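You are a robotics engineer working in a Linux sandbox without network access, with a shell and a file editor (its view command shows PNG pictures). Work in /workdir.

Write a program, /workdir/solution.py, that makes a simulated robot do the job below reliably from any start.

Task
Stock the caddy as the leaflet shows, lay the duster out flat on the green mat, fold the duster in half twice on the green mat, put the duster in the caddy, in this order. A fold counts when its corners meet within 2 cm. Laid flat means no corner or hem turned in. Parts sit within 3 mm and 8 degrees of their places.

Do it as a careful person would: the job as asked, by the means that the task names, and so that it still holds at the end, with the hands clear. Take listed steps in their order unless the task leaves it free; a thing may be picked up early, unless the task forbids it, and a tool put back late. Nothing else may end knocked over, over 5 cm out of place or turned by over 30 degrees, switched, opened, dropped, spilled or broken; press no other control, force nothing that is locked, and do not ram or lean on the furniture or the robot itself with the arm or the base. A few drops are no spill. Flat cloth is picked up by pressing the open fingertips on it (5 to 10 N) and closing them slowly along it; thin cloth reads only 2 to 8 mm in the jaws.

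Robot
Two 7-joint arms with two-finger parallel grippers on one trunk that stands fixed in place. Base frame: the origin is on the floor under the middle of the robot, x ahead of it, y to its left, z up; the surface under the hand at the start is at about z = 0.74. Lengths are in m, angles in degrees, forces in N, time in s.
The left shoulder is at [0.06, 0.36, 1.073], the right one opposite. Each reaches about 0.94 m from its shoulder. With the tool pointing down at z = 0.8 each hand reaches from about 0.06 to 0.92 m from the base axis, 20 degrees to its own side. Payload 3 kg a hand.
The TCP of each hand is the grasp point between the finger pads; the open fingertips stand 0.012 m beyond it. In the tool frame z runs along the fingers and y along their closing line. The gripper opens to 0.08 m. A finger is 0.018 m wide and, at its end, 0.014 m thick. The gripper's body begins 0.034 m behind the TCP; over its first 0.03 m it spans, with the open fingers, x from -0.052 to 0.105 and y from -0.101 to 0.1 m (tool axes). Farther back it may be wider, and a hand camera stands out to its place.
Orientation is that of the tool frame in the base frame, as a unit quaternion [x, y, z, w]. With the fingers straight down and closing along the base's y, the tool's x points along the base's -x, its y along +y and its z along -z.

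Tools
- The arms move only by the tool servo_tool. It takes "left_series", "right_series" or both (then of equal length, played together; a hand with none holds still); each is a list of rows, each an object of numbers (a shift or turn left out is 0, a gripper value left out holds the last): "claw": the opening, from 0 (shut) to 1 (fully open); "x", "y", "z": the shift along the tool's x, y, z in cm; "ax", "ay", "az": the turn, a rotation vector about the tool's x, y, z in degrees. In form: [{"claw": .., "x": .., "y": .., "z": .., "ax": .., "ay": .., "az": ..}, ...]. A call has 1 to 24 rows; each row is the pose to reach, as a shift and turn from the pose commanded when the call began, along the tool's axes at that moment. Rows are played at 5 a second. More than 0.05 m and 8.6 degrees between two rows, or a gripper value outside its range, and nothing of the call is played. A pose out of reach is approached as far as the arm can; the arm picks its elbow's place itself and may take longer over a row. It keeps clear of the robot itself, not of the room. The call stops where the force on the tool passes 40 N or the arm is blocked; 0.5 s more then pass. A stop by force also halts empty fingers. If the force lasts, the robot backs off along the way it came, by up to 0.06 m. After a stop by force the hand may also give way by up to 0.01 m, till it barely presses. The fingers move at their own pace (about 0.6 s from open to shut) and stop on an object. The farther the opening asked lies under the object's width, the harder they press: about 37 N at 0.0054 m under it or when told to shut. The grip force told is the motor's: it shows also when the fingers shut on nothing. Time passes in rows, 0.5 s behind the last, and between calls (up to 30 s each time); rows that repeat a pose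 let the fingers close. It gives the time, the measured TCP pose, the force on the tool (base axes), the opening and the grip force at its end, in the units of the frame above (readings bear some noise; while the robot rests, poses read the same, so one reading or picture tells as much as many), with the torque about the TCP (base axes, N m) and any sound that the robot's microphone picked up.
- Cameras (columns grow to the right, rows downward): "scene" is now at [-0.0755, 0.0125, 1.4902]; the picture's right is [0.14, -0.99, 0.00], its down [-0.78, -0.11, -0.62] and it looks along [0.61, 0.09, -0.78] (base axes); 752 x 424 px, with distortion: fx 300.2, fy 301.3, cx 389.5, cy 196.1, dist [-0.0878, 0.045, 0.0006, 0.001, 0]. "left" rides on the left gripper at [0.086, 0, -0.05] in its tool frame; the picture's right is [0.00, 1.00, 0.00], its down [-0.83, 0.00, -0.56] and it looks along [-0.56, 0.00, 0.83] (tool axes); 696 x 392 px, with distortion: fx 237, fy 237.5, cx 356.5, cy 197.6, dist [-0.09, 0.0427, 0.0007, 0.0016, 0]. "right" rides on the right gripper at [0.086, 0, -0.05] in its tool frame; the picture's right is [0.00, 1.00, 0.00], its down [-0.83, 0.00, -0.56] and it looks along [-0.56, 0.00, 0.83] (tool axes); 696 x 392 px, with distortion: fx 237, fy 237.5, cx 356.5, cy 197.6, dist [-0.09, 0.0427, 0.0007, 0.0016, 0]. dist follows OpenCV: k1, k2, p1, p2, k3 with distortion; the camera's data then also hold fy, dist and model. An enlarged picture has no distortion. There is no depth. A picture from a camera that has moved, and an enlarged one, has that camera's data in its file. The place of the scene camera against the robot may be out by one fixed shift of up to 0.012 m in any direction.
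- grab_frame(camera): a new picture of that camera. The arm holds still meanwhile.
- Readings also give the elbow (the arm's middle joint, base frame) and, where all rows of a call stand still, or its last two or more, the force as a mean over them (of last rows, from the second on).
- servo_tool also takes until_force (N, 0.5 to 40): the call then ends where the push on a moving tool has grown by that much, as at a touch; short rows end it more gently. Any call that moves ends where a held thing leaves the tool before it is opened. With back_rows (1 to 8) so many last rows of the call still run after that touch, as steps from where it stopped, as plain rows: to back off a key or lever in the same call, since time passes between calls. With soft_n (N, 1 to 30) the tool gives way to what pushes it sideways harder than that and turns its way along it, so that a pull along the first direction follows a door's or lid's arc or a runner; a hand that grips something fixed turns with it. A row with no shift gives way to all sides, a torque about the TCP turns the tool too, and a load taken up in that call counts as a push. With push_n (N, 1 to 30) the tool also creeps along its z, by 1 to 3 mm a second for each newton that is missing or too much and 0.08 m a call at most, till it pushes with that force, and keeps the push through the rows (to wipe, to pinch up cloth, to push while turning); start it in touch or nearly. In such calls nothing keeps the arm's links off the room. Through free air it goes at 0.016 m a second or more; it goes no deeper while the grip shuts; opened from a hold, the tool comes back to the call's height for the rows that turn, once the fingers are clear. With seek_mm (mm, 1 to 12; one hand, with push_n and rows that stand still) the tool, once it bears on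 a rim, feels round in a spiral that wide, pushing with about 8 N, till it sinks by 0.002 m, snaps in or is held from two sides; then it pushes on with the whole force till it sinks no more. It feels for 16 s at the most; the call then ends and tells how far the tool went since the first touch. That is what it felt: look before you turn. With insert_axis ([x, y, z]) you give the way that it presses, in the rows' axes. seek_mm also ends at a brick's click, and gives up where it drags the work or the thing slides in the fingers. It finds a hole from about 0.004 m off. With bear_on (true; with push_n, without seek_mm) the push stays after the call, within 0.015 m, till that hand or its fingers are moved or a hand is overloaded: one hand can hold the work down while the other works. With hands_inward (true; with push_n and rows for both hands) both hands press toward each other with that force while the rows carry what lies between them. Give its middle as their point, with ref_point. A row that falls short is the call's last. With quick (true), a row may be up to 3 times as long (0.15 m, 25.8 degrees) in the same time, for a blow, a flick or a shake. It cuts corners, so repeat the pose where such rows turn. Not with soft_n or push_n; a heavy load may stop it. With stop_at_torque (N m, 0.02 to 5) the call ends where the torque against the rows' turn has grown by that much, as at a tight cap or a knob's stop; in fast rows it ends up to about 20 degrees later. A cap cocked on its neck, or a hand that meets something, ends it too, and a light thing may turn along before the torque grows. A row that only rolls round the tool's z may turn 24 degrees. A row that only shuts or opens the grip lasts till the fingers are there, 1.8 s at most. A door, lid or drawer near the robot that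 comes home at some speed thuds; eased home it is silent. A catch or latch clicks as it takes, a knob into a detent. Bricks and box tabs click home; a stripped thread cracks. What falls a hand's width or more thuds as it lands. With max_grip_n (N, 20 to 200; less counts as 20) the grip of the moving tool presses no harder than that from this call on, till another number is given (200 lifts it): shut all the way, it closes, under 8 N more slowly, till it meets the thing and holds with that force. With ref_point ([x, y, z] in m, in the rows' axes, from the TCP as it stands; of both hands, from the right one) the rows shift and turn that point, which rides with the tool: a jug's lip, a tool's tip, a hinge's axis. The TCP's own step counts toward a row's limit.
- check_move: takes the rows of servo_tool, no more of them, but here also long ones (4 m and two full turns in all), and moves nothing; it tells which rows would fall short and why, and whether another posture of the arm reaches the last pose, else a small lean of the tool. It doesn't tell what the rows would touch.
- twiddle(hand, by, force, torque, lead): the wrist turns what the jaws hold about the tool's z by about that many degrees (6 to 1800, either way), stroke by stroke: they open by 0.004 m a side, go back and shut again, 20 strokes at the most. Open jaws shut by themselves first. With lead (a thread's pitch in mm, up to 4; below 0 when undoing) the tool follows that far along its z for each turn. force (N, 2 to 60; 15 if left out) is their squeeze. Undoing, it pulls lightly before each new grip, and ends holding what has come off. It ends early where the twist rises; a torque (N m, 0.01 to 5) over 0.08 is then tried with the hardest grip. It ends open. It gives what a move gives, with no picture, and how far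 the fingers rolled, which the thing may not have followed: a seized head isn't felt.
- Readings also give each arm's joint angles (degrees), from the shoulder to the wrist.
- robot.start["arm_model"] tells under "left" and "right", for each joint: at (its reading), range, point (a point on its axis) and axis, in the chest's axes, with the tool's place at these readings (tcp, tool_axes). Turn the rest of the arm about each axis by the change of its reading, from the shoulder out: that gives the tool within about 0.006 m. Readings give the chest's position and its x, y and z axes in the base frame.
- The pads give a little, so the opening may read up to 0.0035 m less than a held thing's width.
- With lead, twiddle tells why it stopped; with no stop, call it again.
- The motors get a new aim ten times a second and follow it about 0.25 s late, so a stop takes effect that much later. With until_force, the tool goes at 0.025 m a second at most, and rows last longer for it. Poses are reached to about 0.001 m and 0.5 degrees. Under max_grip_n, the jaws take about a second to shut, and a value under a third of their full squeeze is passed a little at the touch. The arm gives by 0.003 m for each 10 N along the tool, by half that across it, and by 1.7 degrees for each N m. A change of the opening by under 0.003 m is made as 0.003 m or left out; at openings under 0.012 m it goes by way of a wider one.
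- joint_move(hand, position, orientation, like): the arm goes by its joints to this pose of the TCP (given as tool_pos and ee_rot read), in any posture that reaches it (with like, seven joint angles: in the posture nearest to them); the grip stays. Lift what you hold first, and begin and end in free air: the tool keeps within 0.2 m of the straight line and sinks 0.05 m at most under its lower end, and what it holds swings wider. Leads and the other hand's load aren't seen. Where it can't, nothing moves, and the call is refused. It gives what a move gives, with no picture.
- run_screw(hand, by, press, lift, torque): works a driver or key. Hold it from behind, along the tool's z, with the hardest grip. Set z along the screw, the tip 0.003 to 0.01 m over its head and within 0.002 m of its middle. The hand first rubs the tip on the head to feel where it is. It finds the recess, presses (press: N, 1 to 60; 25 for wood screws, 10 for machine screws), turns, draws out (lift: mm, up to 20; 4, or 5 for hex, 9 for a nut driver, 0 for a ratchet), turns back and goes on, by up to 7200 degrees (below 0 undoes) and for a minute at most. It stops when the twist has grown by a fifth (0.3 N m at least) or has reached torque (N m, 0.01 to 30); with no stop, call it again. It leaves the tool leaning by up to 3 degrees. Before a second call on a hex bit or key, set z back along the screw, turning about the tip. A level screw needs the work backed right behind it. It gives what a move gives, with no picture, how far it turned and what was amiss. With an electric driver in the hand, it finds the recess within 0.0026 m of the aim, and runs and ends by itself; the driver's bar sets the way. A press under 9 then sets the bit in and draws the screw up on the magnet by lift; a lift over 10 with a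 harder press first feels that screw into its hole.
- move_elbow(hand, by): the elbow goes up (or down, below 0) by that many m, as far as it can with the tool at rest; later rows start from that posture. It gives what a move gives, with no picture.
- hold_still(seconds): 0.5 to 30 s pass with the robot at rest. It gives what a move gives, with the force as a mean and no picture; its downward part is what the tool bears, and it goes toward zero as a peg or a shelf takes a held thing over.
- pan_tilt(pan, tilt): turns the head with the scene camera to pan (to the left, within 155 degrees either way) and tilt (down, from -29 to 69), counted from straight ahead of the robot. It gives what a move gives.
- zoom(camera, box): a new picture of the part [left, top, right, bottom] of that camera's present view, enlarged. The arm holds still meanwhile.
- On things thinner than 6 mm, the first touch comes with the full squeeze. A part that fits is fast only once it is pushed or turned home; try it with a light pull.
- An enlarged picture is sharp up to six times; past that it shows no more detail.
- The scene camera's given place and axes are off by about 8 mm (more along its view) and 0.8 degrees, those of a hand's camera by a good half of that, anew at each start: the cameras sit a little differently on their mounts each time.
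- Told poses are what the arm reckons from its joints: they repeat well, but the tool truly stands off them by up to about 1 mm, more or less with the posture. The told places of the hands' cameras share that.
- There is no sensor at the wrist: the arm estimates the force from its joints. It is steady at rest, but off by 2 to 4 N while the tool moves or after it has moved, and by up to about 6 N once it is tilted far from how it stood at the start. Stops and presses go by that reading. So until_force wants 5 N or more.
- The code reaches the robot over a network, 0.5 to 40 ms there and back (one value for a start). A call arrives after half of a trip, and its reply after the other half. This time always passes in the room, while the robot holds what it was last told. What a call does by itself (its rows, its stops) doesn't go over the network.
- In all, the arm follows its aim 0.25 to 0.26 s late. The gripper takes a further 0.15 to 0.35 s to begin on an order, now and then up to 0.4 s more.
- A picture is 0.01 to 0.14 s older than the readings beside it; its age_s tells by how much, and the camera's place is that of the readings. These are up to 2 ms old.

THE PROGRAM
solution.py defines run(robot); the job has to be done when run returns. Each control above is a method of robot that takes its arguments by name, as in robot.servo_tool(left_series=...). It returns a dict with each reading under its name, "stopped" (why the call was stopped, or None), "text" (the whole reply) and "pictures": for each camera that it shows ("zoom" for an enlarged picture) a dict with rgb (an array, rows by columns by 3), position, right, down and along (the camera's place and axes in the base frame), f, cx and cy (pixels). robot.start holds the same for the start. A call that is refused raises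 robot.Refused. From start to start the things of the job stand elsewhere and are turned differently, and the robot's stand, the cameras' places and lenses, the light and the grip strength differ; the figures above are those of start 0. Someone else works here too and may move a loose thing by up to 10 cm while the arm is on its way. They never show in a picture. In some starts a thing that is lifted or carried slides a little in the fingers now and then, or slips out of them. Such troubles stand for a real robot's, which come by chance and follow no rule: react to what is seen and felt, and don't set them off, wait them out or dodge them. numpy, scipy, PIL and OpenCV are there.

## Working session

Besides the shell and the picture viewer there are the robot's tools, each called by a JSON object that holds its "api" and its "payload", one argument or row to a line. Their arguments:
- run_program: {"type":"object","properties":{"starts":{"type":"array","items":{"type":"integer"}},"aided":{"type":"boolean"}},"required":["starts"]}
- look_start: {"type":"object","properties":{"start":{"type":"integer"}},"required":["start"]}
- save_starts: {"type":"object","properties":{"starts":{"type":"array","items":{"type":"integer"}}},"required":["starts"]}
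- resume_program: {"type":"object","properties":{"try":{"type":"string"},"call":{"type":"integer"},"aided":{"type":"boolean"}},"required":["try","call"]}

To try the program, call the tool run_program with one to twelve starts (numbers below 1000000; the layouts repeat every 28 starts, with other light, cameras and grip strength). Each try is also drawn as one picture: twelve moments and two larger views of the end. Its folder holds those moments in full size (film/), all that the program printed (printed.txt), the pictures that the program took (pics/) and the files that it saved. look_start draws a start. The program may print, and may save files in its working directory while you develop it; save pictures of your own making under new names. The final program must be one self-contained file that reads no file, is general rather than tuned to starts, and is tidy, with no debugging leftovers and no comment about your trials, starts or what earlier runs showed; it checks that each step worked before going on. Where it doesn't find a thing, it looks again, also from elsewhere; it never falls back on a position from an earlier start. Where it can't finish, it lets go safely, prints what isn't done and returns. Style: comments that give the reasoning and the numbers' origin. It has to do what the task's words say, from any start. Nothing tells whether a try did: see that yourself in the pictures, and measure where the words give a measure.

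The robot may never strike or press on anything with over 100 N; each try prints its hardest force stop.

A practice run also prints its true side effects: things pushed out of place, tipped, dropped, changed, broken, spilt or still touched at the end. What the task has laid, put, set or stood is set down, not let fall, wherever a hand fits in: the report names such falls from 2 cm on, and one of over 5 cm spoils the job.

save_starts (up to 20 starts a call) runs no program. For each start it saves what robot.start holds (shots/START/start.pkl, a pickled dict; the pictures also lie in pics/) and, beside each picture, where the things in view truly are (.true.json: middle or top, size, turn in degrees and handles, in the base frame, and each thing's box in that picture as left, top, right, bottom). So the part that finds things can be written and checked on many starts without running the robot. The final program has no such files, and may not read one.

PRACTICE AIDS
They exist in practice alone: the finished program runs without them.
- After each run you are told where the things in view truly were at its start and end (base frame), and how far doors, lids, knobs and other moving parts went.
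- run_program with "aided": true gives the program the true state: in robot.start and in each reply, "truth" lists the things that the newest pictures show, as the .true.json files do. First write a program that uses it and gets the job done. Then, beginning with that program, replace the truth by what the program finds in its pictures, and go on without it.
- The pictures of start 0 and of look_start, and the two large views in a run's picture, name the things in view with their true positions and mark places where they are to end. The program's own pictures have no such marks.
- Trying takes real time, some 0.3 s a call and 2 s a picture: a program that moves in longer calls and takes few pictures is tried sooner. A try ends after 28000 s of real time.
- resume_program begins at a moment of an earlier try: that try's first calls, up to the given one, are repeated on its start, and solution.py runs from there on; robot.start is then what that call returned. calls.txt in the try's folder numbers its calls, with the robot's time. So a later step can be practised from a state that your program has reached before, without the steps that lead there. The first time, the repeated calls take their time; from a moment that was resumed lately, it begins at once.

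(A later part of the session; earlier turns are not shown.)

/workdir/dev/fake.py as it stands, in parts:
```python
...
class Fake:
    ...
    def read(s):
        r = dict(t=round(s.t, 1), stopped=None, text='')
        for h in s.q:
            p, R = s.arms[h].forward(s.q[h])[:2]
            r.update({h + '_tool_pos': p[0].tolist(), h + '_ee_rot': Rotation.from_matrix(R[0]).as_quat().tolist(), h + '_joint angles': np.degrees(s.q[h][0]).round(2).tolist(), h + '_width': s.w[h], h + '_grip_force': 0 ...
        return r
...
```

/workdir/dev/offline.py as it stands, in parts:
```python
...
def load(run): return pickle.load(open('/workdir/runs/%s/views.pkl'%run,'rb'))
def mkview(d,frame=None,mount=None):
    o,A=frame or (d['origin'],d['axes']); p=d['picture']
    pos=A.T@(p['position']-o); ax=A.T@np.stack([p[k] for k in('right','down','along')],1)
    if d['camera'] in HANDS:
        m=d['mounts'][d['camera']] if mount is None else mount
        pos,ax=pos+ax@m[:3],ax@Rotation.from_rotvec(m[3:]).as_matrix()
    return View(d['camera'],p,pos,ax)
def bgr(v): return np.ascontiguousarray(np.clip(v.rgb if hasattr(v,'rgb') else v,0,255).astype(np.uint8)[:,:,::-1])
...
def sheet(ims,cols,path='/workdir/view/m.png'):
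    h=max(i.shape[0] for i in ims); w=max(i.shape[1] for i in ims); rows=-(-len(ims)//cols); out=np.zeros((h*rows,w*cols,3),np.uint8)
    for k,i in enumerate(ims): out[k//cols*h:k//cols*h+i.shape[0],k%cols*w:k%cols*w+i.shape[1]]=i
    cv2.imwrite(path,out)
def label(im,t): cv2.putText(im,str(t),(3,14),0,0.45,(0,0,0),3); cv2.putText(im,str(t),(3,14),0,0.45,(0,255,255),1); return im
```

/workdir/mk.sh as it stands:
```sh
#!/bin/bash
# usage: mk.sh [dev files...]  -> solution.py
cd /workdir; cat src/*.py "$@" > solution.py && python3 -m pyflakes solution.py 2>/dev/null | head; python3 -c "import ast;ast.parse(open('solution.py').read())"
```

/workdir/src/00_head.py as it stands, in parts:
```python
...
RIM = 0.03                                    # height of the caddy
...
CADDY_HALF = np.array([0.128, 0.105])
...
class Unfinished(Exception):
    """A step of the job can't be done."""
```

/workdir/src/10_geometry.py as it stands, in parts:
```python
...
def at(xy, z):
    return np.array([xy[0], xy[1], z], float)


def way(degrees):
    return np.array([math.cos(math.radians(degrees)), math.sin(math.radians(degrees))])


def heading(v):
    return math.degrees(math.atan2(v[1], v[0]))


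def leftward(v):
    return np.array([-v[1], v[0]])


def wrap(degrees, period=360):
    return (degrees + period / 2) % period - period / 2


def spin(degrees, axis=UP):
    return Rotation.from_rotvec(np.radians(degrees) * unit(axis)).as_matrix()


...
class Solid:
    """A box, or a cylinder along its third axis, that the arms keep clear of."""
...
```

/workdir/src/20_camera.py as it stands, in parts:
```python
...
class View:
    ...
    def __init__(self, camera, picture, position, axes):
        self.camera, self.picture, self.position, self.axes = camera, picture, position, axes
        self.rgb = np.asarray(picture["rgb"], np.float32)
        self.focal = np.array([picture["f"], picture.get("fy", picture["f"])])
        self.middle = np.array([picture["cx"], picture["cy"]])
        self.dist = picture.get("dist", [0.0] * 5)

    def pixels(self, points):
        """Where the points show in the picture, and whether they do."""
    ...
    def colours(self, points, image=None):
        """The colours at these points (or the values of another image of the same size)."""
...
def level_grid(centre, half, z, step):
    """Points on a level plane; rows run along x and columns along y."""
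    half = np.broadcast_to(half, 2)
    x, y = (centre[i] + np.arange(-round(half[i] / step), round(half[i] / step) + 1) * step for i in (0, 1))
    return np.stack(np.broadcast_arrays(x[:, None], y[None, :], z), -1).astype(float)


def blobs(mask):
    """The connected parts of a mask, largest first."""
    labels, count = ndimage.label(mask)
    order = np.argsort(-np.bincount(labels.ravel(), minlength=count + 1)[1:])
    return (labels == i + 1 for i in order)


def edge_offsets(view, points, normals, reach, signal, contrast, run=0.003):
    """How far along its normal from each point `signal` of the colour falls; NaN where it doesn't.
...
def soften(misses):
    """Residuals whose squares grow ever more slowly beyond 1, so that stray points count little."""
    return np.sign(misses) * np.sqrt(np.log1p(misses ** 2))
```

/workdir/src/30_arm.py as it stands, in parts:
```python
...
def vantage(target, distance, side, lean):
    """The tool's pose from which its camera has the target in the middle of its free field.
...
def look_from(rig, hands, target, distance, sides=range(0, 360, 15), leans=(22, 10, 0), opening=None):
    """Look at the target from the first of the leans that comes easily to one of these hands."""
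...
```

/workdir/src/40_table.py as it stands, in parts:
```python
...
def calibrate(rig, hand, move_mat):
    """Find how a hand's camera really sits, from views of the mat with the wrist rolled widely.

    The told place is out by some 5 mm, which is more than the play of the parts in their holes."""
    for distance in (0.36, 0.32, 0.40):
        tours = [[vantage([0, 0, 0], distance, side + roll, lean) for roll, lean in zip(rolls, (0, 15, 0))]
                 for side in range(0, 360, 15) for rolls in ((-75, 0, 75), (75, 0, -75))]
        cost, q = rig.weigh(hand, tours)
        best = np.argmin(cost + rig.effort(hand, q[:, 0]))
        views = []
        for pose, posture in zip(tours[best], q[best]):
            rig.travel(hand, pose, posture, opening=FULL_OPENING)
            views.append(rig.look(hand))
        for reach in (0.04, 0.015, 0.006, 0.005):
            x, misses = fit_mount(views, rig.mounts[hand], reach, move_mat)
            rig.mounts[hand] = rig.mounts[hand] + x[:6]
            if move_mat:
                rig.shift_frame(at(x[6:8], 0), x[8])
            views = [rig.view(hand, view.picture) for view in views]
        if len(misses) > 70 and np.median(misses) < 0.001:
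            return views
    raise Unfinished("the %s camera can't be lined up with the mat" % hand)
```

View /workdir/view/m.png

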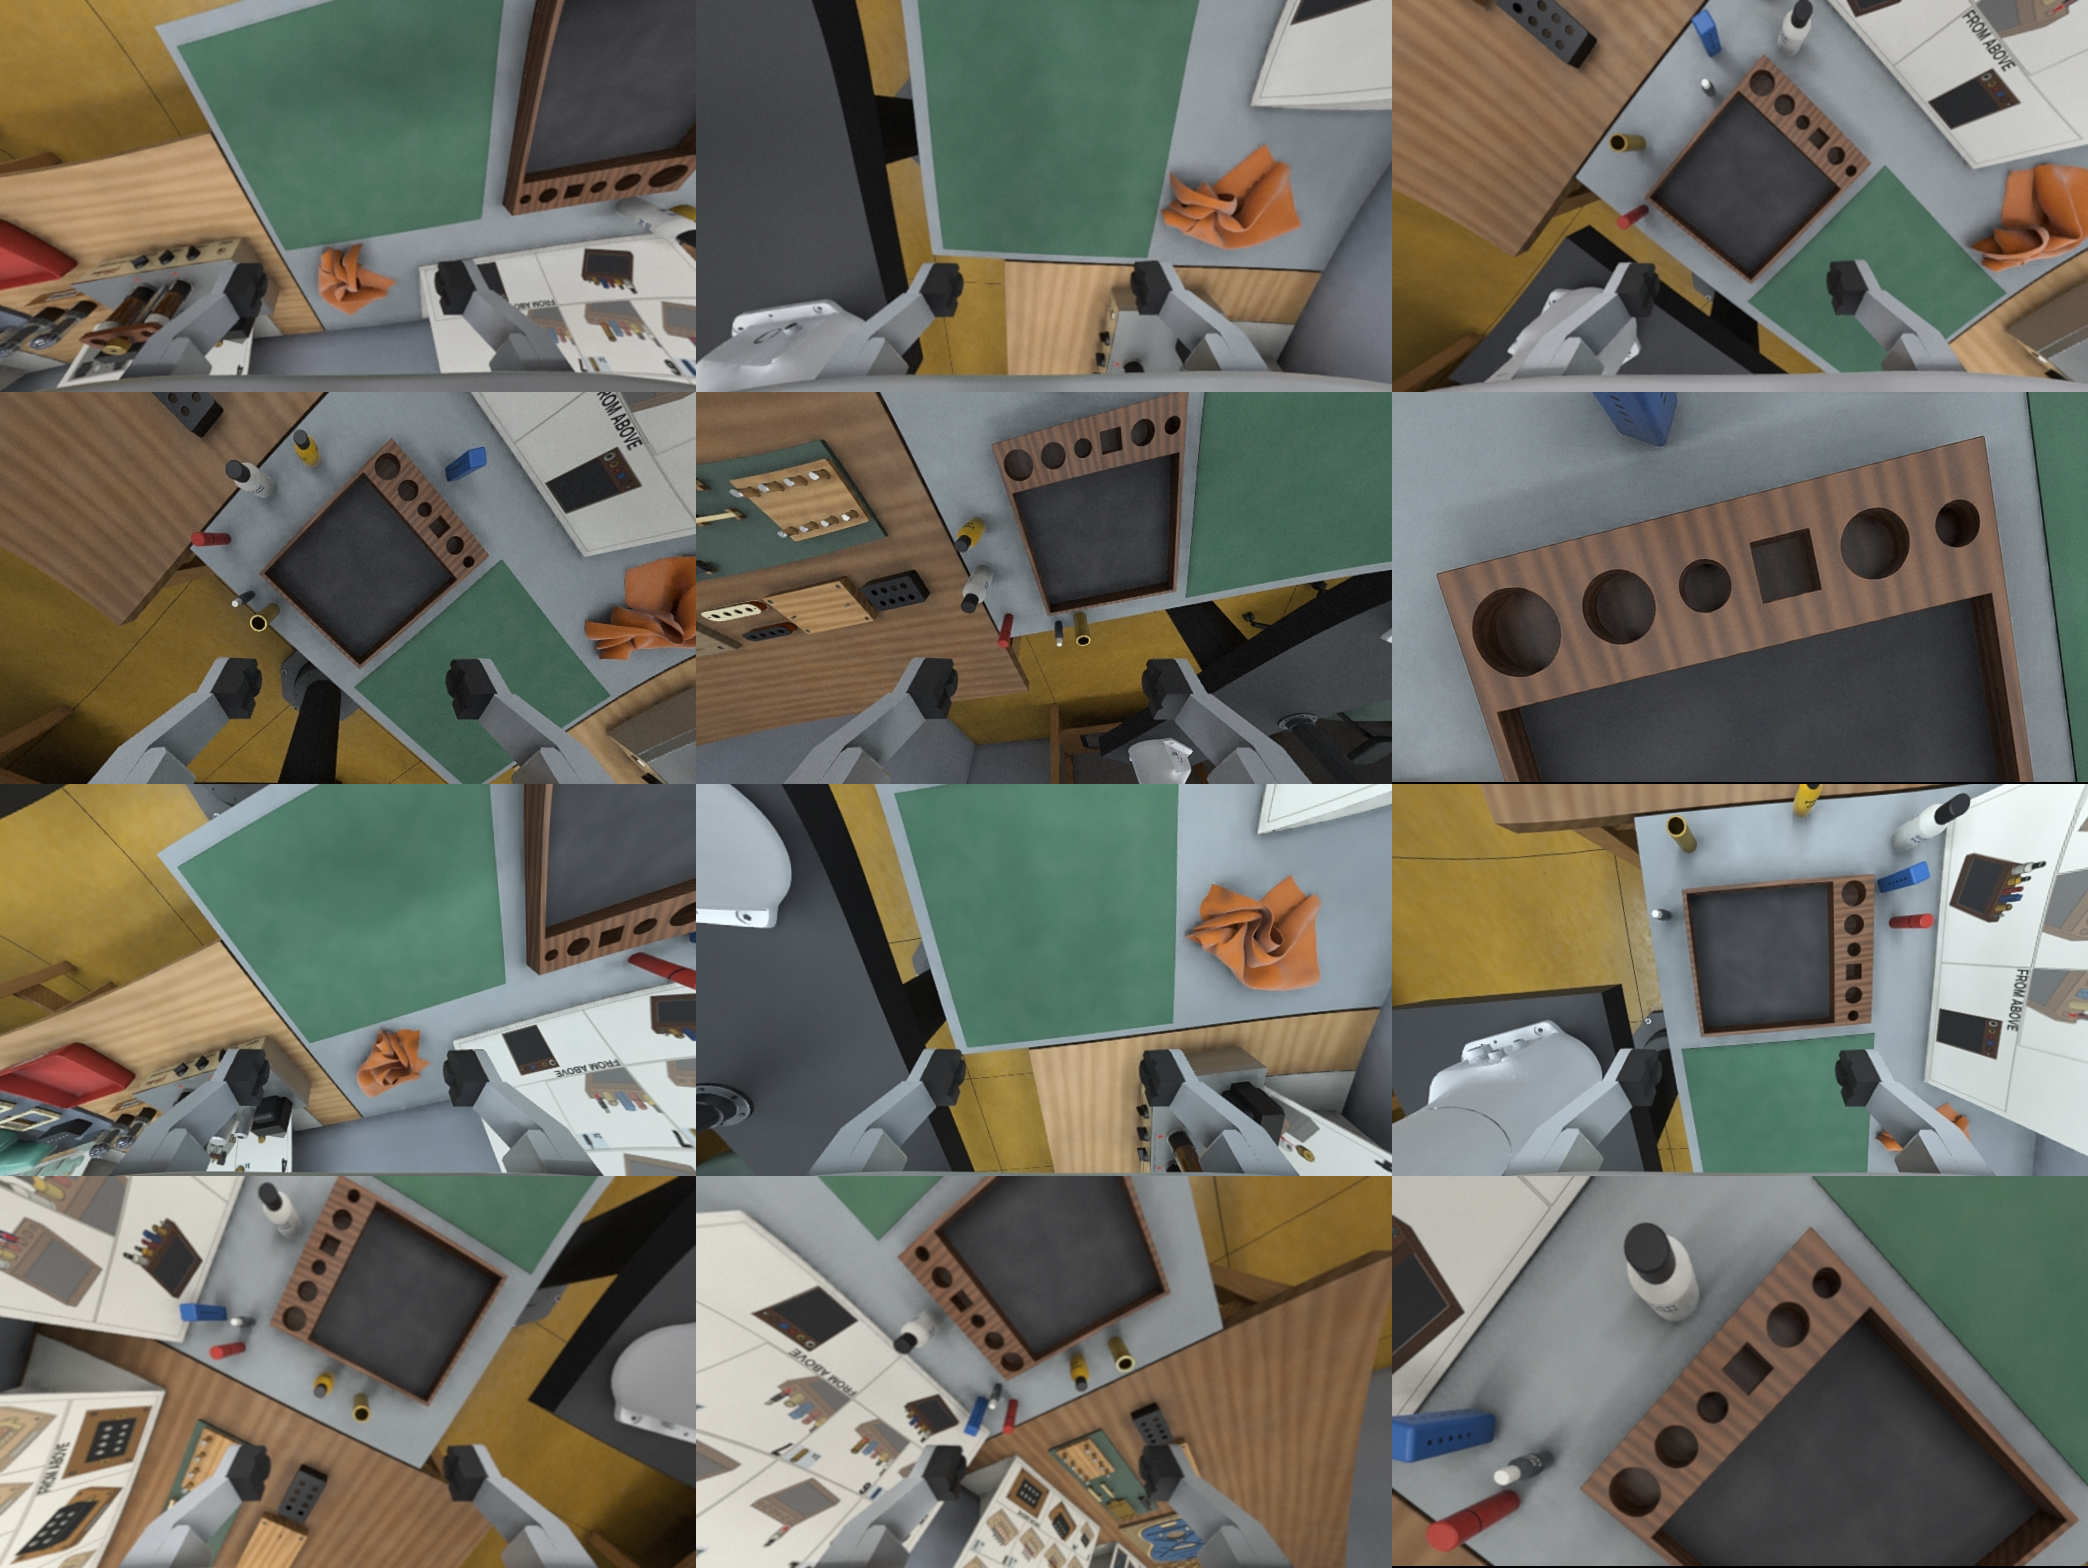

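```bash
cd /workdir && python3 - <<'EOF'
exec(open('dev/offline.py').read())
np.set_printoptions(precision=1,suppress=True,linewidth=200)
M=pickle.load(open('dev/cal021.pkl','rb')); ims=[]
for n in (0,4,23,14,9,19):
    D=load('021_start%d'%n); o,A,m=M[n]; v=mkview(D[-1],(o,A),m)
    step=0.00025; G=level_grid([0.113,0.306],[0.04,0.125],RIM,step); rgb,seen=v.colours(G)
    im=bgr(rgb); ims.append(label(im,n))
    g=ndimage.gaussian_filter(rgb[...,0],2)
    wood=np.median(g[(abs(G[...,0]-0.113)<0.022)&(abs(G[...,1]-0.306)<0.1)&(g>np.percentile(g,35))])
    out=[]
    for b in blobs(ndimage.binary_opening(g<0.72*wood,iterations=4)):
        P=G[b][:,:2]
        if 1e-4<len(P)*step**2<12e-4 and np.ptp(P,axis=0).max()<0.04: out.append(np.r_[P.mean(0)*1000,np.ptp(P,axis=0)*1000])
    print(n,wood); print(np.array(sorted(out,key=lambda x:-x[1])).T)
sheet(ims,2)
EOF
```

```text
0 123.649345
[[110.7 110.6 110.7 110.6 110.6 110.6]
 [387.7 346.4 312.  280.2 245.4 213.7]
 [ 34.2  28.   20.   23.2  26.   17. ]
 [ 33.8  28.   20.   23.2  26.   16.5]]
4 123.02266
[[107.  107.1 107.2 107.2 107.3 107.3]
 [388.1 346.9 312.6 281.  246.4 214.9]
 [ 34.   28.   20.   23.5  26.   17. ]
 [ 33.8  28.   20.2  23.   25.7  16.5]]
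23 133.6315
[[109.3 109.4 109.4 109.4 109.4]
 [347.8 313.6 282.  247.3 215.7]
 [ 27.7  19.8  23.2  25.7  16.8]
 [ 27.7  20.   23.   25.7  16.5]]
14 117.77186
[[112.3 112.3 112.4 112.2 112.3 112.3]
 [388.1 346.7 312.3 280.6 245.7 214.1]
 [ 34.   28.   20.2  23.5  25.7  16.7]
 [ 33.5  28.   20.2  23.2  25.7  16.3]]
9 123.96945
[[112.8 109.5 109.5 109.5 109.4 109.4 109.4]
 [421.8 388.5 347.3 312.9 281.1 246.4 214.7]
 [ 15.   34.   27.7  20.   23.5  26.2  17. ]
 [ 19.5  33.8  27.7  20.   23.2  26.2  16.8]]
19 113.577545
[[108.3 108.4 108.3]
 [346.8 312.5 280.9]
 [ 28.   20.   23.5]
 [ 28.   20.2  23.2]]
```

View /workdir/view/m.png

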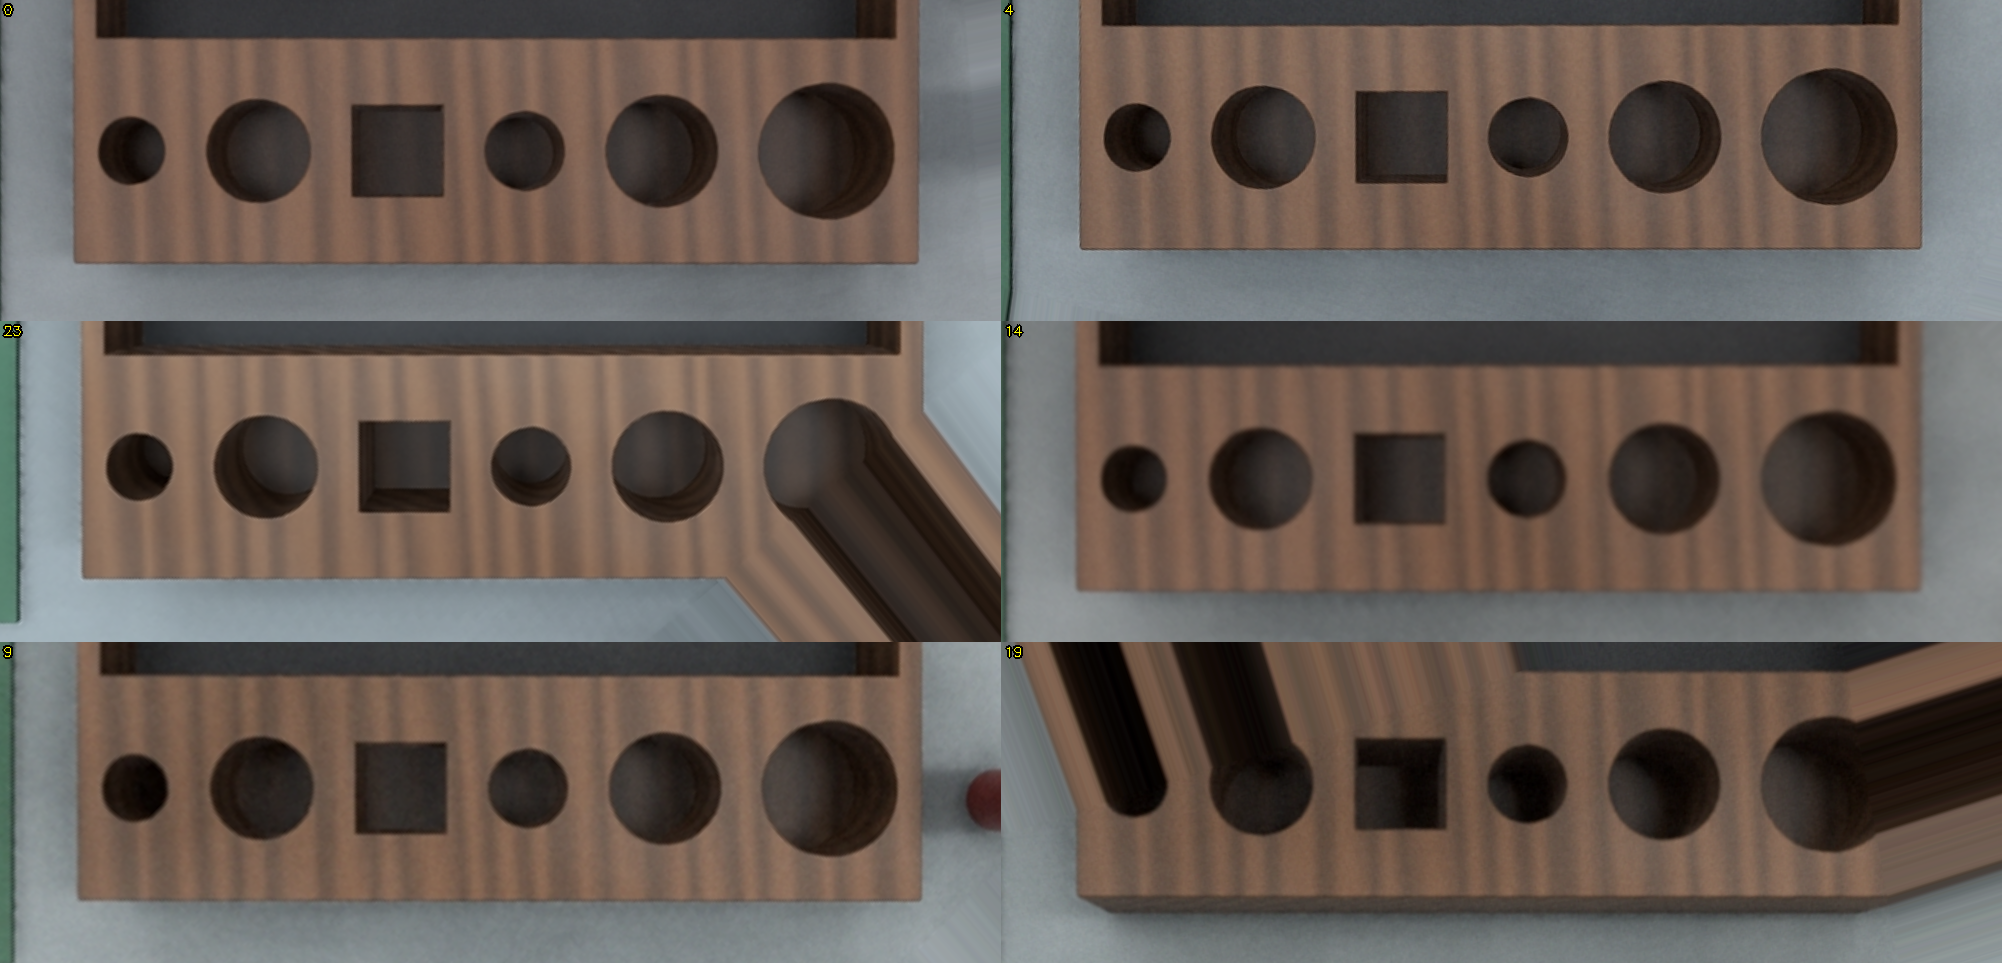

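```bash
cd /workdir && cat >> src/00_head.py <<'EOF'

# Colours relative to the grey of the table under the same light.
WHITE, BLACK, GRAPHITE = (1.25, 1.2, 1.15), (0.3, 0.3, 0.3), (0.35, 0.35, 0.35)
YELLOW, RED, BLUE, BRASS = (1.2, 0.85, 0.15), (1.0, 0.25, 0.25), (0.3, 0.55, 1.0), (0.75, 0.55, 0.2)

# The parts in the leaflet's order, which fills the row of holes from left to right. `hole` is the
# place along that row, `grip` the TCP's height over the part's foot, and `sections` its shape from
# the foot up as (height reached, half width, colour).
Part = namedtuple("Part", "name hole grip square sections")
PARTS = [
    Part("guitar polish bottle", 0.0820, 0.060, False, [(0.07, 0.016, WHITE), (0.090, 0.010, BLACK)]),
    Part("fret oil bottle", 0.0408, 0.048, False, [(0.056, 0.013, YELLOW), (0.074, 0.008, BLACK)]),
    Part("string wax stick", 0.0064, 0.058, False, [(0.068, 0.009, RED)]),
    Part("soundhole humidifier", -0.0253, 0.062, True, [(0.074, 0.0105, BLUE)]),
    Part("brass slide", -0.0600, 0.052, False, [(0.060, 0.012, BRASS)]),
    Part("graphite tube", -0.0917, 0.042, False, [(0.042, 0.0075, GRAPHITE), (0.054, 0.005, WHITE)]),
]
HOLE_ROW = 0.100                              # from the caddy's middle towards its far end
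PLAY = 0.001                                  # a hole is this much wider than its part, each side

EOF
cat > src/45_caddy.py <<'EOF'

# ------------------------------------------------------------------------ caddy and leaflet

class Caddy:
    """Where the caddy stands. Its own x runs from the tray to the row of holes."""

    TRAY_MIDDLE, TRAY_HALF = np.array([-0.025, 0.0]), np.array([0.097, 0.099])

    def __init__(self, middle, turn):
        self.middle, self.turn = np.array(middle, float), turn

    def place(self, local, z):
        local = np.asarray(local)
        xy = self.middle + local @ spin(self.turn)[:2, :2].T
        return np.concatenate([xy, np.full(local.shape[:-1] + (1,), z)], -1)

    def hole(self, part):
        return self.place([HOLE_ROW, part.hole], RIM)

    def solid(self):
        return Solid(at(self.middle, RIM / 2), at(CADDY_HALF, RIM / 2), spin(self.turn))

    @classmethod
    def pattern(cls, local):
        """1 where the top of the caddy is wood, 0 in the tray, in the holes and around it."""
        wood = (np.abs(local) < CADDY_HALF).all(-1) & ~(np.abs(local - cls.TRAY_MIDDLE) < cls.TRAY_HALF).all(-1)
        for part in PARTS:
            wood &= np.linalg.norm(local - [HOLE_ROW, part.hole], axis=-1) > part.sections[0][1] + PLAY
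        return wood.astype(np.float32)


def woodness(rgb):
    """High on the caddy's lit top; low in its holes, on felt, table and mat."""
    return np.clip(rgb[..., 0] - np.maximum(rgb[..., 2], 0.8 * rgb[..., 1]), 0, 45)


def caddy_in(views):
    """The caddy's rough place, by matching the pattern of its top; None if it isn't in view."""
    step = 0.003
    grid = level_grid([0.03, 0.25], [0.33, 0.42], RIM, step)
    total, count = np.zeros((2,) + grid.shape[:2], np.float32)
    for view in views:
        rgb, seen = view.colours(grid)
        total += woodness(rgb) * seen
        count += seen
    image = total / np.maximum(count, 1)
    local = level_grid([0, 0], 0.15, 0, step)[..., :2]
    best = 0.45, None
    for turn in np.arange(-40, 41, 2.0):
        match = cv2.matchTemplate(image, Caddy.pattern(local @ spin(turn)[:2, :2]), cv2.TM_CCOEFF_NORMED)
        i, j = np.unravel_index(np.argmax(match), match.shape)
        if match[i, j] > best[0]:
            best = match[i, j], Caddy(grid[i + len(local) // 2, j + len(local) // 2, :2], turn)
    return best[1]


def refine_caddy(caddy, view, empty, hidden=None):
    """The caddy's exact place from the rims of its empty holes and the edges of the rack round
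    them; None if these aren't where `caddy` has them. `hidden` tells which points are covered."""
    local, outward = [], []
    for part in empty:
        half = part.sections[0][1] + PLAY
        for angle in np.arange(0, 360, 15.0):
            out, edge = way(angle), way(angle) * half
            if part.square:
                out = way(90 * round(angle / 90))
                edge = out * half + leftward(out) * wrap(angle, 90) / 60 * half
            local.append([HOLE_ROW, part.hole] + edge)
            outward.append(-out)
    for s in np.linspace(-1, 1, 15):
        local += [[CADDY_HALF[0], 0.095 * s], [0.072, 0.085 * s], [0.1 + 0.02 * s, -CADDY_HALF[1]]]
        outward += [[1, 0], [-1, 0], [0, -1]]
    local, outward = np.array(local), np.array(outward, float)
    for reach in (0.005, 0.003, 0.002):
        points, normals = caddy.place(local, RIM), np.c_[outward, np.zeros(len(local))] @ spin(caddy.turn).T
        offsets = edge_offsets(view, points, normals, reach, woodness, 10, run=0.0008)
        free = view.pixels(points)[1] & (True if hidden is None else ~hidden(points))
        found = np.isfinite(offsets) & free
        if found.sum() < max(20, 0.3 * free.sum()):
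            return None
        arms = points[found, :2] - caddy.middle
        slopes = np.c_[normals[found, :2], np.radians(arms[:, 0] * normals[found, 1] - arms[:, 1] * normals[found, 0])]
        fit = least_squares(lambda x: np.r_[soften((slopes @ x - offsets[found]) / (reach / 6)), x / [0.005, 0.005, 1]],
                            np.zeros(3), x_scale=[0.001, 0.001, 0.3])
        caddy = Caddy(caddy.middle + fit.x[:2], caddy.turn + fit.x[2])
    return caddy if np.median(np.abs(slopes @ fit.x - offsets[found])) < 0.0005 else None


def locate_caddy(rig, hand, views, empty):
    """Find the caddy in these views (or new ones), and measure it from close above its holes."""
    for target, distance in (([0.02, 0.33, 0], 0.38), ([0.02, 0.2, 0], 0.42), ([0.05, 0.36, 0], 0.42)):
        caddy = caddy_in(views) if views else None
        if caddy:
            view = look_from(rig, [hand], caddy.place([HOLE_ROW, 0], RIM), 0.24)
            caddy = refine_caddy(caddy, view, empty)
        if caddy:
            rig.solids["caddy"] = caddy.solid()
            return caddy, view
        views = [look_from(rig, [hand], target, distance)]
    raise Unfinished("the caddy can't be found")


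def leaflet_in(views):
    """The leaflet's board as a solid, from the line where its white foot meets the table.

    The board is 0.42 wide and 0.265 high, and leans back by 20 degrees. None if no such line shows."""
    def whiteness(points):
        total, count = np.zeros((2,) + points.shape[:-1])
        for view in views:
            rgb, seen = view.colours(points)
            total += np.clip(rgb.min(-1) / table_grey(view).min() - 1, 0, 0.25) * seen
            count += seen
        return total / np.maximum(count, 1)

    slope = np.array([math.tan(math.radians(20)), 0, 1])
    x, turn, y = np.meshgrid(np.arange(0.15, 0.38, 0.002), np.arange(-12, 13.0), np.linspace(-0.16, 0.16, 25), indexing="ij")
    foot = np.stack([x - y * np.tan(np.radians(turn)), 0.29 + y, 0 * x], -1)
    step = (whiteness(foot + 0.006 * slope + [0.001, 0, 0]) - whiteness(foot - [0.004, 0, 0])).mean(-1)
    i, j = np.unravel_index(np.argmax(step), step.shape)
    if step[i, j] < 0.06:
        return None
    axes, along = spin(turn[i, j, 0]), np.arange(-0.35, 0.35, 0.005)
    line = np.array([x[i, j, 0], 0.29, 0]) + along[:, None] * axes[:, 1]
    white = whiteness(line + 0.008 * axes @ slope)
    middle = line[np.argmax(np.convolve(white, np.ones(84), "same"))]
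    axes = axes @ spin(20, [0, 1, 0])
    return Solid(middle + axes @ [0.03, 0, 0.142], [0.03, 0.215, 0.145], axes)


def table_grey(view):
    """The colour of the bare table in this view: the commonest light grey round the caddy."""
    if view.grey is None:
        grid = level_grid([0.02, 0.34], [0.19, 0.17], 0, 0.004)
        rgb, seen = view.colours(grid)
        rgb = rgb[seen & (np.ptp(rgb, axis=-1) < 0.25 * rgb.max(-1))]
        light = rgb.sum(-1)
        view.grey = np.median(rgb[light > 0.7 * np.percentile(light, 85)], 0) if len(rgb) > 50 else np.full(3, 140.0)
    return view.grey

EOF
python3 - <<'EOF'
s=open('/workdir/src/20_camera.py').read()
s=s.replace('''        self.dist = picture.get("dist", [0.0] * 5)
''','''        self.dist = picture.get("dist", [0.0] * 5)
        self.grey = None
''')
open('/workdir/src/20_camera.py','w').write(s)
s=open('/workdir/src/40_table.py').read()
s=s.replace('''        tours = [[vantage([0, 0, 0], distance, side + roll, lean) for roll, lean in zip(rolls, (0, 15, 0))]
                 for side in range(0, 360, 15) for rolls in ((-75, 0, 75), (75, 0, -75))]''',
'''        tours = [[vantage([0, y, 0], distance, side + roll, lean) for y, roll, lean in zip((-0.06, 0, 0.12), rolls, (0, 15, 0))]
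                 for side in range(0, 360, 15) for rolls in ((-75, 0, 75), (75, 0, -75))]''')
open('/workdir/src/40_table.py','w').write(s)
EOF
./mk.sh; python3 - <<'EOF'
exec(open('/workdir/dev/offline.py').read())
np.set_printoptions(precision=4,suppress=True,linewidth=200)
M=pickle.load(open('dev/cal021.pkl','rb')); import time
for n in (0,4,23,14,9,19):
    D=load('021_start%d'%n); o,A,m=M[n]; V=[mkview(d,(o,A),m) for d in D[-4:]]; t=time.time()
    c=caddy_in(V[:2]); c2=refine_caddy(c,V[2],PARTS); L=leaflet_in(V[:3])
    tr=[t for d in D for t in d['truth'] if t['name']=='leaflet']
    foot=L.centre-L.axes@[0.03,0,0.142]
    print(n,c.middle,c.turn,c2 and (c2.middle,round(c2.turn,2)),table_grey(V[0]),foot,heading(L.axes[:,0]),tr and ((tr[0]['centre']-o)@A-[0.0965,0,0],tr[0]['yaw']),'%.1f'%(time.time()-t))
EOF
```

```text
Traceback (most recent call last):
  File "<stdin>", line 7, in <module>
TypeError: 'NoneType' object is not iterable
```

```bash
cd /workdir && ls -la . src dev && cat mk.sh && cat src/00_head.py src/10_geometry.py
```

```text
.:
total 116
drwxr-xr-x  9 agent agent  4096 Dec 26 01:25 .
drwxr-xr-x 22 root  root   4096 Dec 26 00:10 ..
drwxr-xr-x  2 agent agent  4096 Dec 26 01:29 dev
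-rw-r--r--  1 agent agent 32506 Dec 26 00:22 layouts.txt
-rwxr-xr-x  1 agent agent   220 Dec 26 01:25 mk.sh
-rw-r--r--  1 agent agent  1036 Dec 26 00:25 mont.py
drwxr-xr-x  2 agent agent  4096 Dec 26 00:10 pics
drwxr-xr-x 26 agent agent  4096 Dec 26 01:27 runs
drwxr-xr-x 30 agent agent  4096 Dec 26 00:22 shots
-rw-r--r--  1 agent agent 36891 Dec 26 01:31 solution.py
drwxr-xr-x  2 agent agent  4096 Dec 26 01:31 src
drwxr-xr-x  3 agent agent  4096 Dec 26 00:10 start0
drwxr-xr-x  2 agent agent  4096 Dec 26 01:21 view

dev:
total 88
drwxr-xr-x 2 agent agent  4096 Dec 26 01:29 .
drwxr-xr-x 9 agent agent  4096 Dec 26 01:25 ..
-rw-r--r-- 1 agent agent  1562 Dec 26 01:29 cal021.pkl
-rw-r--r-- 1 agent agent  2252 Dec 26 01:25 dbg.py
-rw-r--r-- 1 agent agent   824 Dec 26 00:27 e1.py
-rw-r--r-- 1 agent agent   853 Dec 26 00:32 e2.py
-rw-r--r-- 1 agent agent  1374 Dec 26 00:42 e3.py
-rw-r--r-- 1 agent agent  1092 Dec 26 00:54 e4.py
-rw-r--r-- 1 agent agent   547 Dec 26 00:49 e5.py
-rw-r--r-- 1 agent agent  1340 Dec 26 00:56 e6.py
-rw-r--r-- 1 agent agent  1138 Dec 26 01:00 e7.py
-rw-r--r-- 1 agent agent   516 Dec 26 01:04 e8.py
-rw-r--r-- 1 agent agent  1198 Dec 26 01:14 e9.py
-rw-r--r-- 1 agent agent  2433 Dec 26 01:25 fake.py
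-rw-r--r-- 1 agent agent  1098 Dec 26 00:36 heaps.py
-rw-r--r-- 1 agent agent  1642 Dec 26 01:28 offline.py
-rw-r--r-- 1 agent agent   873 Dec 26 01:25 s1.py
-rw-r--r-- 1 agent agent   931 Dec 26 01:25 t1.py
-rw-r--r-- 1 agent agent   820 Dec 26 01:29 t2.py
-rw-r--r-- 1 agent agent 11042 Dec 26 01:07 xlib.py

src:
total 52
drwxr-xr-x 2 agent agent  4096 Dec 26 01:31 .
drwxr-xr-x 9 agent agent  4096 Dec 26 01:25 ..
-rw-r--r-- 1 agent agent  2696 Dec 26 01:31 00_head.py
-rw-r--r-- 1 agent agent  1994 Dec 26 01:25 10_geometry.py
-rw-r--r-- 1 agent agent  4087 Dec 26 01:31 20_camera.py
-rw-r--r-- 1 agent agent 16242 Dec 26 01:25 30_arm.py
-rw-r--r-- 1 agent agent  5212 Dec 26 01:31 40_table.py
-rw-r--r-- 1 agent agent  6660 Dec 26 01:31 45_caddy.py
#!/bin/bash
# usage: mk.sh [dev files...]  -> solution.py
cd /workdir; cat src/*.py "$@" > solution.py && python3 -m pyflakes solution.py 2>/dev/null | head; python3 -c "import ast;ast.parse(open('solution.py').read())"
"""Stock the guitar care caddy, then lay out, fold and stow the duster.

Everything is worked out in the table's frame: its origin lies on the table top under the middle
of the green mat, x points away from the robot, y towards the caddy and z up. Lengths are in m and
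angles in degrees, except that joint angles are in radians.
"""
import itertools
import math
from collections import namedtuple

import cv2
import numpy as np
from scipy import ndimage
from scipy.optimize import least_squares
from scipy.spatial.transform import Rotation, Slerp

HANDS = ("left", "right")
UP = np.array([0.0, 0.0, 1.0])

# From the robot's description.
TABLE_HEIGHT = 0.74
FULL_OPENING = 0.08
TIP = 0.012                                   # the fingertips stand this far beyond the TCP
CAMERA = np.array([0.086, 0.0, -0.05])        # a hand's camera in the tool frame
ROW_SHIFT, ROW_TURN, ROWS = 0.045, 7.8, 24    # a little under the limits of servo_tool

# Sizes of the things of the job, measured in close pictures and by touch.
MAT_HALF = np.array([0.16, 0.17])
MAT_TOP = 0.002
RIM = 0.03                                    # height of the caddy
FELT = 0.006                                  # height of the caddy's floor
CADDY_HALF = np.array([0.128, 0.105])
SIDE = 0.25                                   # the duster is a square


class Unfinished(Exception):
    """A step of the job can't be done."""


# Colours relative to the grey of the table under the same light.
WHITE, BLACK, GRAPHITE = (1.25, 1.2, 1.15), (0.3, 0.3, 0.3), (0.35, 0.35, 0.35)
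YELLOW, RED, BLUE, BRASS = (1.2, 0.85, 0.15), (1.0, 0.25, 0.25), (0.3, 0.55, 1.0), (0.75, 0.55, 0.2)

# The parts in the leaflet's order, which fills the row of holes from left to right. `hole` is the
# place along that row, `grip` the TCP's height over the part's foot, and `sections` its shape from
# the foot up as (height reached, half width, colour).
Part = namedtuple("Part", "name hole grip square sections")
PARTS = [
    Part("guitar polish bottle", 0.0820, 0.060, False, [(0.07, 0.016, WHITE), (0.090, 0.010, BLACK)]),
    Part("fret oil bottle", 0.0408, 0.048, False, [(0.056, 0.013, YELLOW), (0.074, 0.008, BLACK)]),
    Part("string wax stick", 0.0064, 0.058, False, [(0.068, 0.009, RED)]),
    Part("soundhole humidifier", -0.0253, 0.062, True, [(0.074, 0.0105, BLUE)]),
    Part("brass slide", -0.0600, 0.052, False, [(0.060, 0.012, BRASS)]),
    Part("graphite tube", -0.0917, 0.042, False, [(0.042, 0.0075, GRAPHITE), (0.054, 0.005, WHITE)]),
]
HOLE_ROW = 0.100                              # from the caddy's middle towards its far end
PLAY = 0.001                                  # a hole is this much wider than its part, each side


# ---------------------------------------------------------------------------------- geometry

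def unit(v):
    return np.asarray(v, float) / np.linalg.norm(v)


def length(v):
    return float(np.linalg.norm(v))


def at(xy, z):
    return np.array([xy[0], xy[1], z], float)


def way(degrees):
    return np.array([math.cos(math.radians(degrees)), math.sin(math.radians(degrees))])


def heading(v):
    return math.degrees(math.atan2(v[1], v[0]))


def leftward(v):
    return np.array([-v[1], v[0]])


def wrap(degrees, period=360):
    return (degrees + period / 2) % period - period / 2


def spin(degrees, axis=UP):
    return Rotation.from_rotvec(np.radians(degrees) * unit(axis)).as_matrix()


def angle_between(a, b):
    return math.degrees(Rotation.from_matrix(a.T @ b).magnitude())


def downward(side, lean=0.0):
    """Tool axes with the fingers down and the camera towards the heading `side`.

    `lean` tips the fingers towards the camera's side. It turns about the closing line, so both
    fingers stay level and can still grip an upright thing or press on the mat together."""
    return spin(side) @ spin(-lean, [0, 1, 0]) @ np.diag([1.0, -1.0, -1.0])


class Solid:
    """A box, or a cylinder along its third axis, that the arms keep clear of."""

    def __init__(self, centre, half, axes=np.eye(3), rod=False):
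        self.centre, self.half, self.axes, self.rod = np.array(centre), np.array(half), axes, rod

    def distance(self, points):
        local = np.abs((points - self.centre) @ self.axes)
        if self.rod:
            local[..., 0] = local[..., 1] = np.hypot(local[..., 0], local[..., 1])
        out = local - self.half
        if self.rod:
            out = out[..., 1:]
        return np.linalg.norm(np.maximum(out, 0), axis=-1) + np.minimum(out.max(-1), 0)


def block(x, y, top):
    """The box that stands on the table between these x and these y."""
    return Solid([np.mean(x), np.mean(y), top / 2], [np.ptp(x) / 2, np.ptp(y) / 2, top / 2])
```

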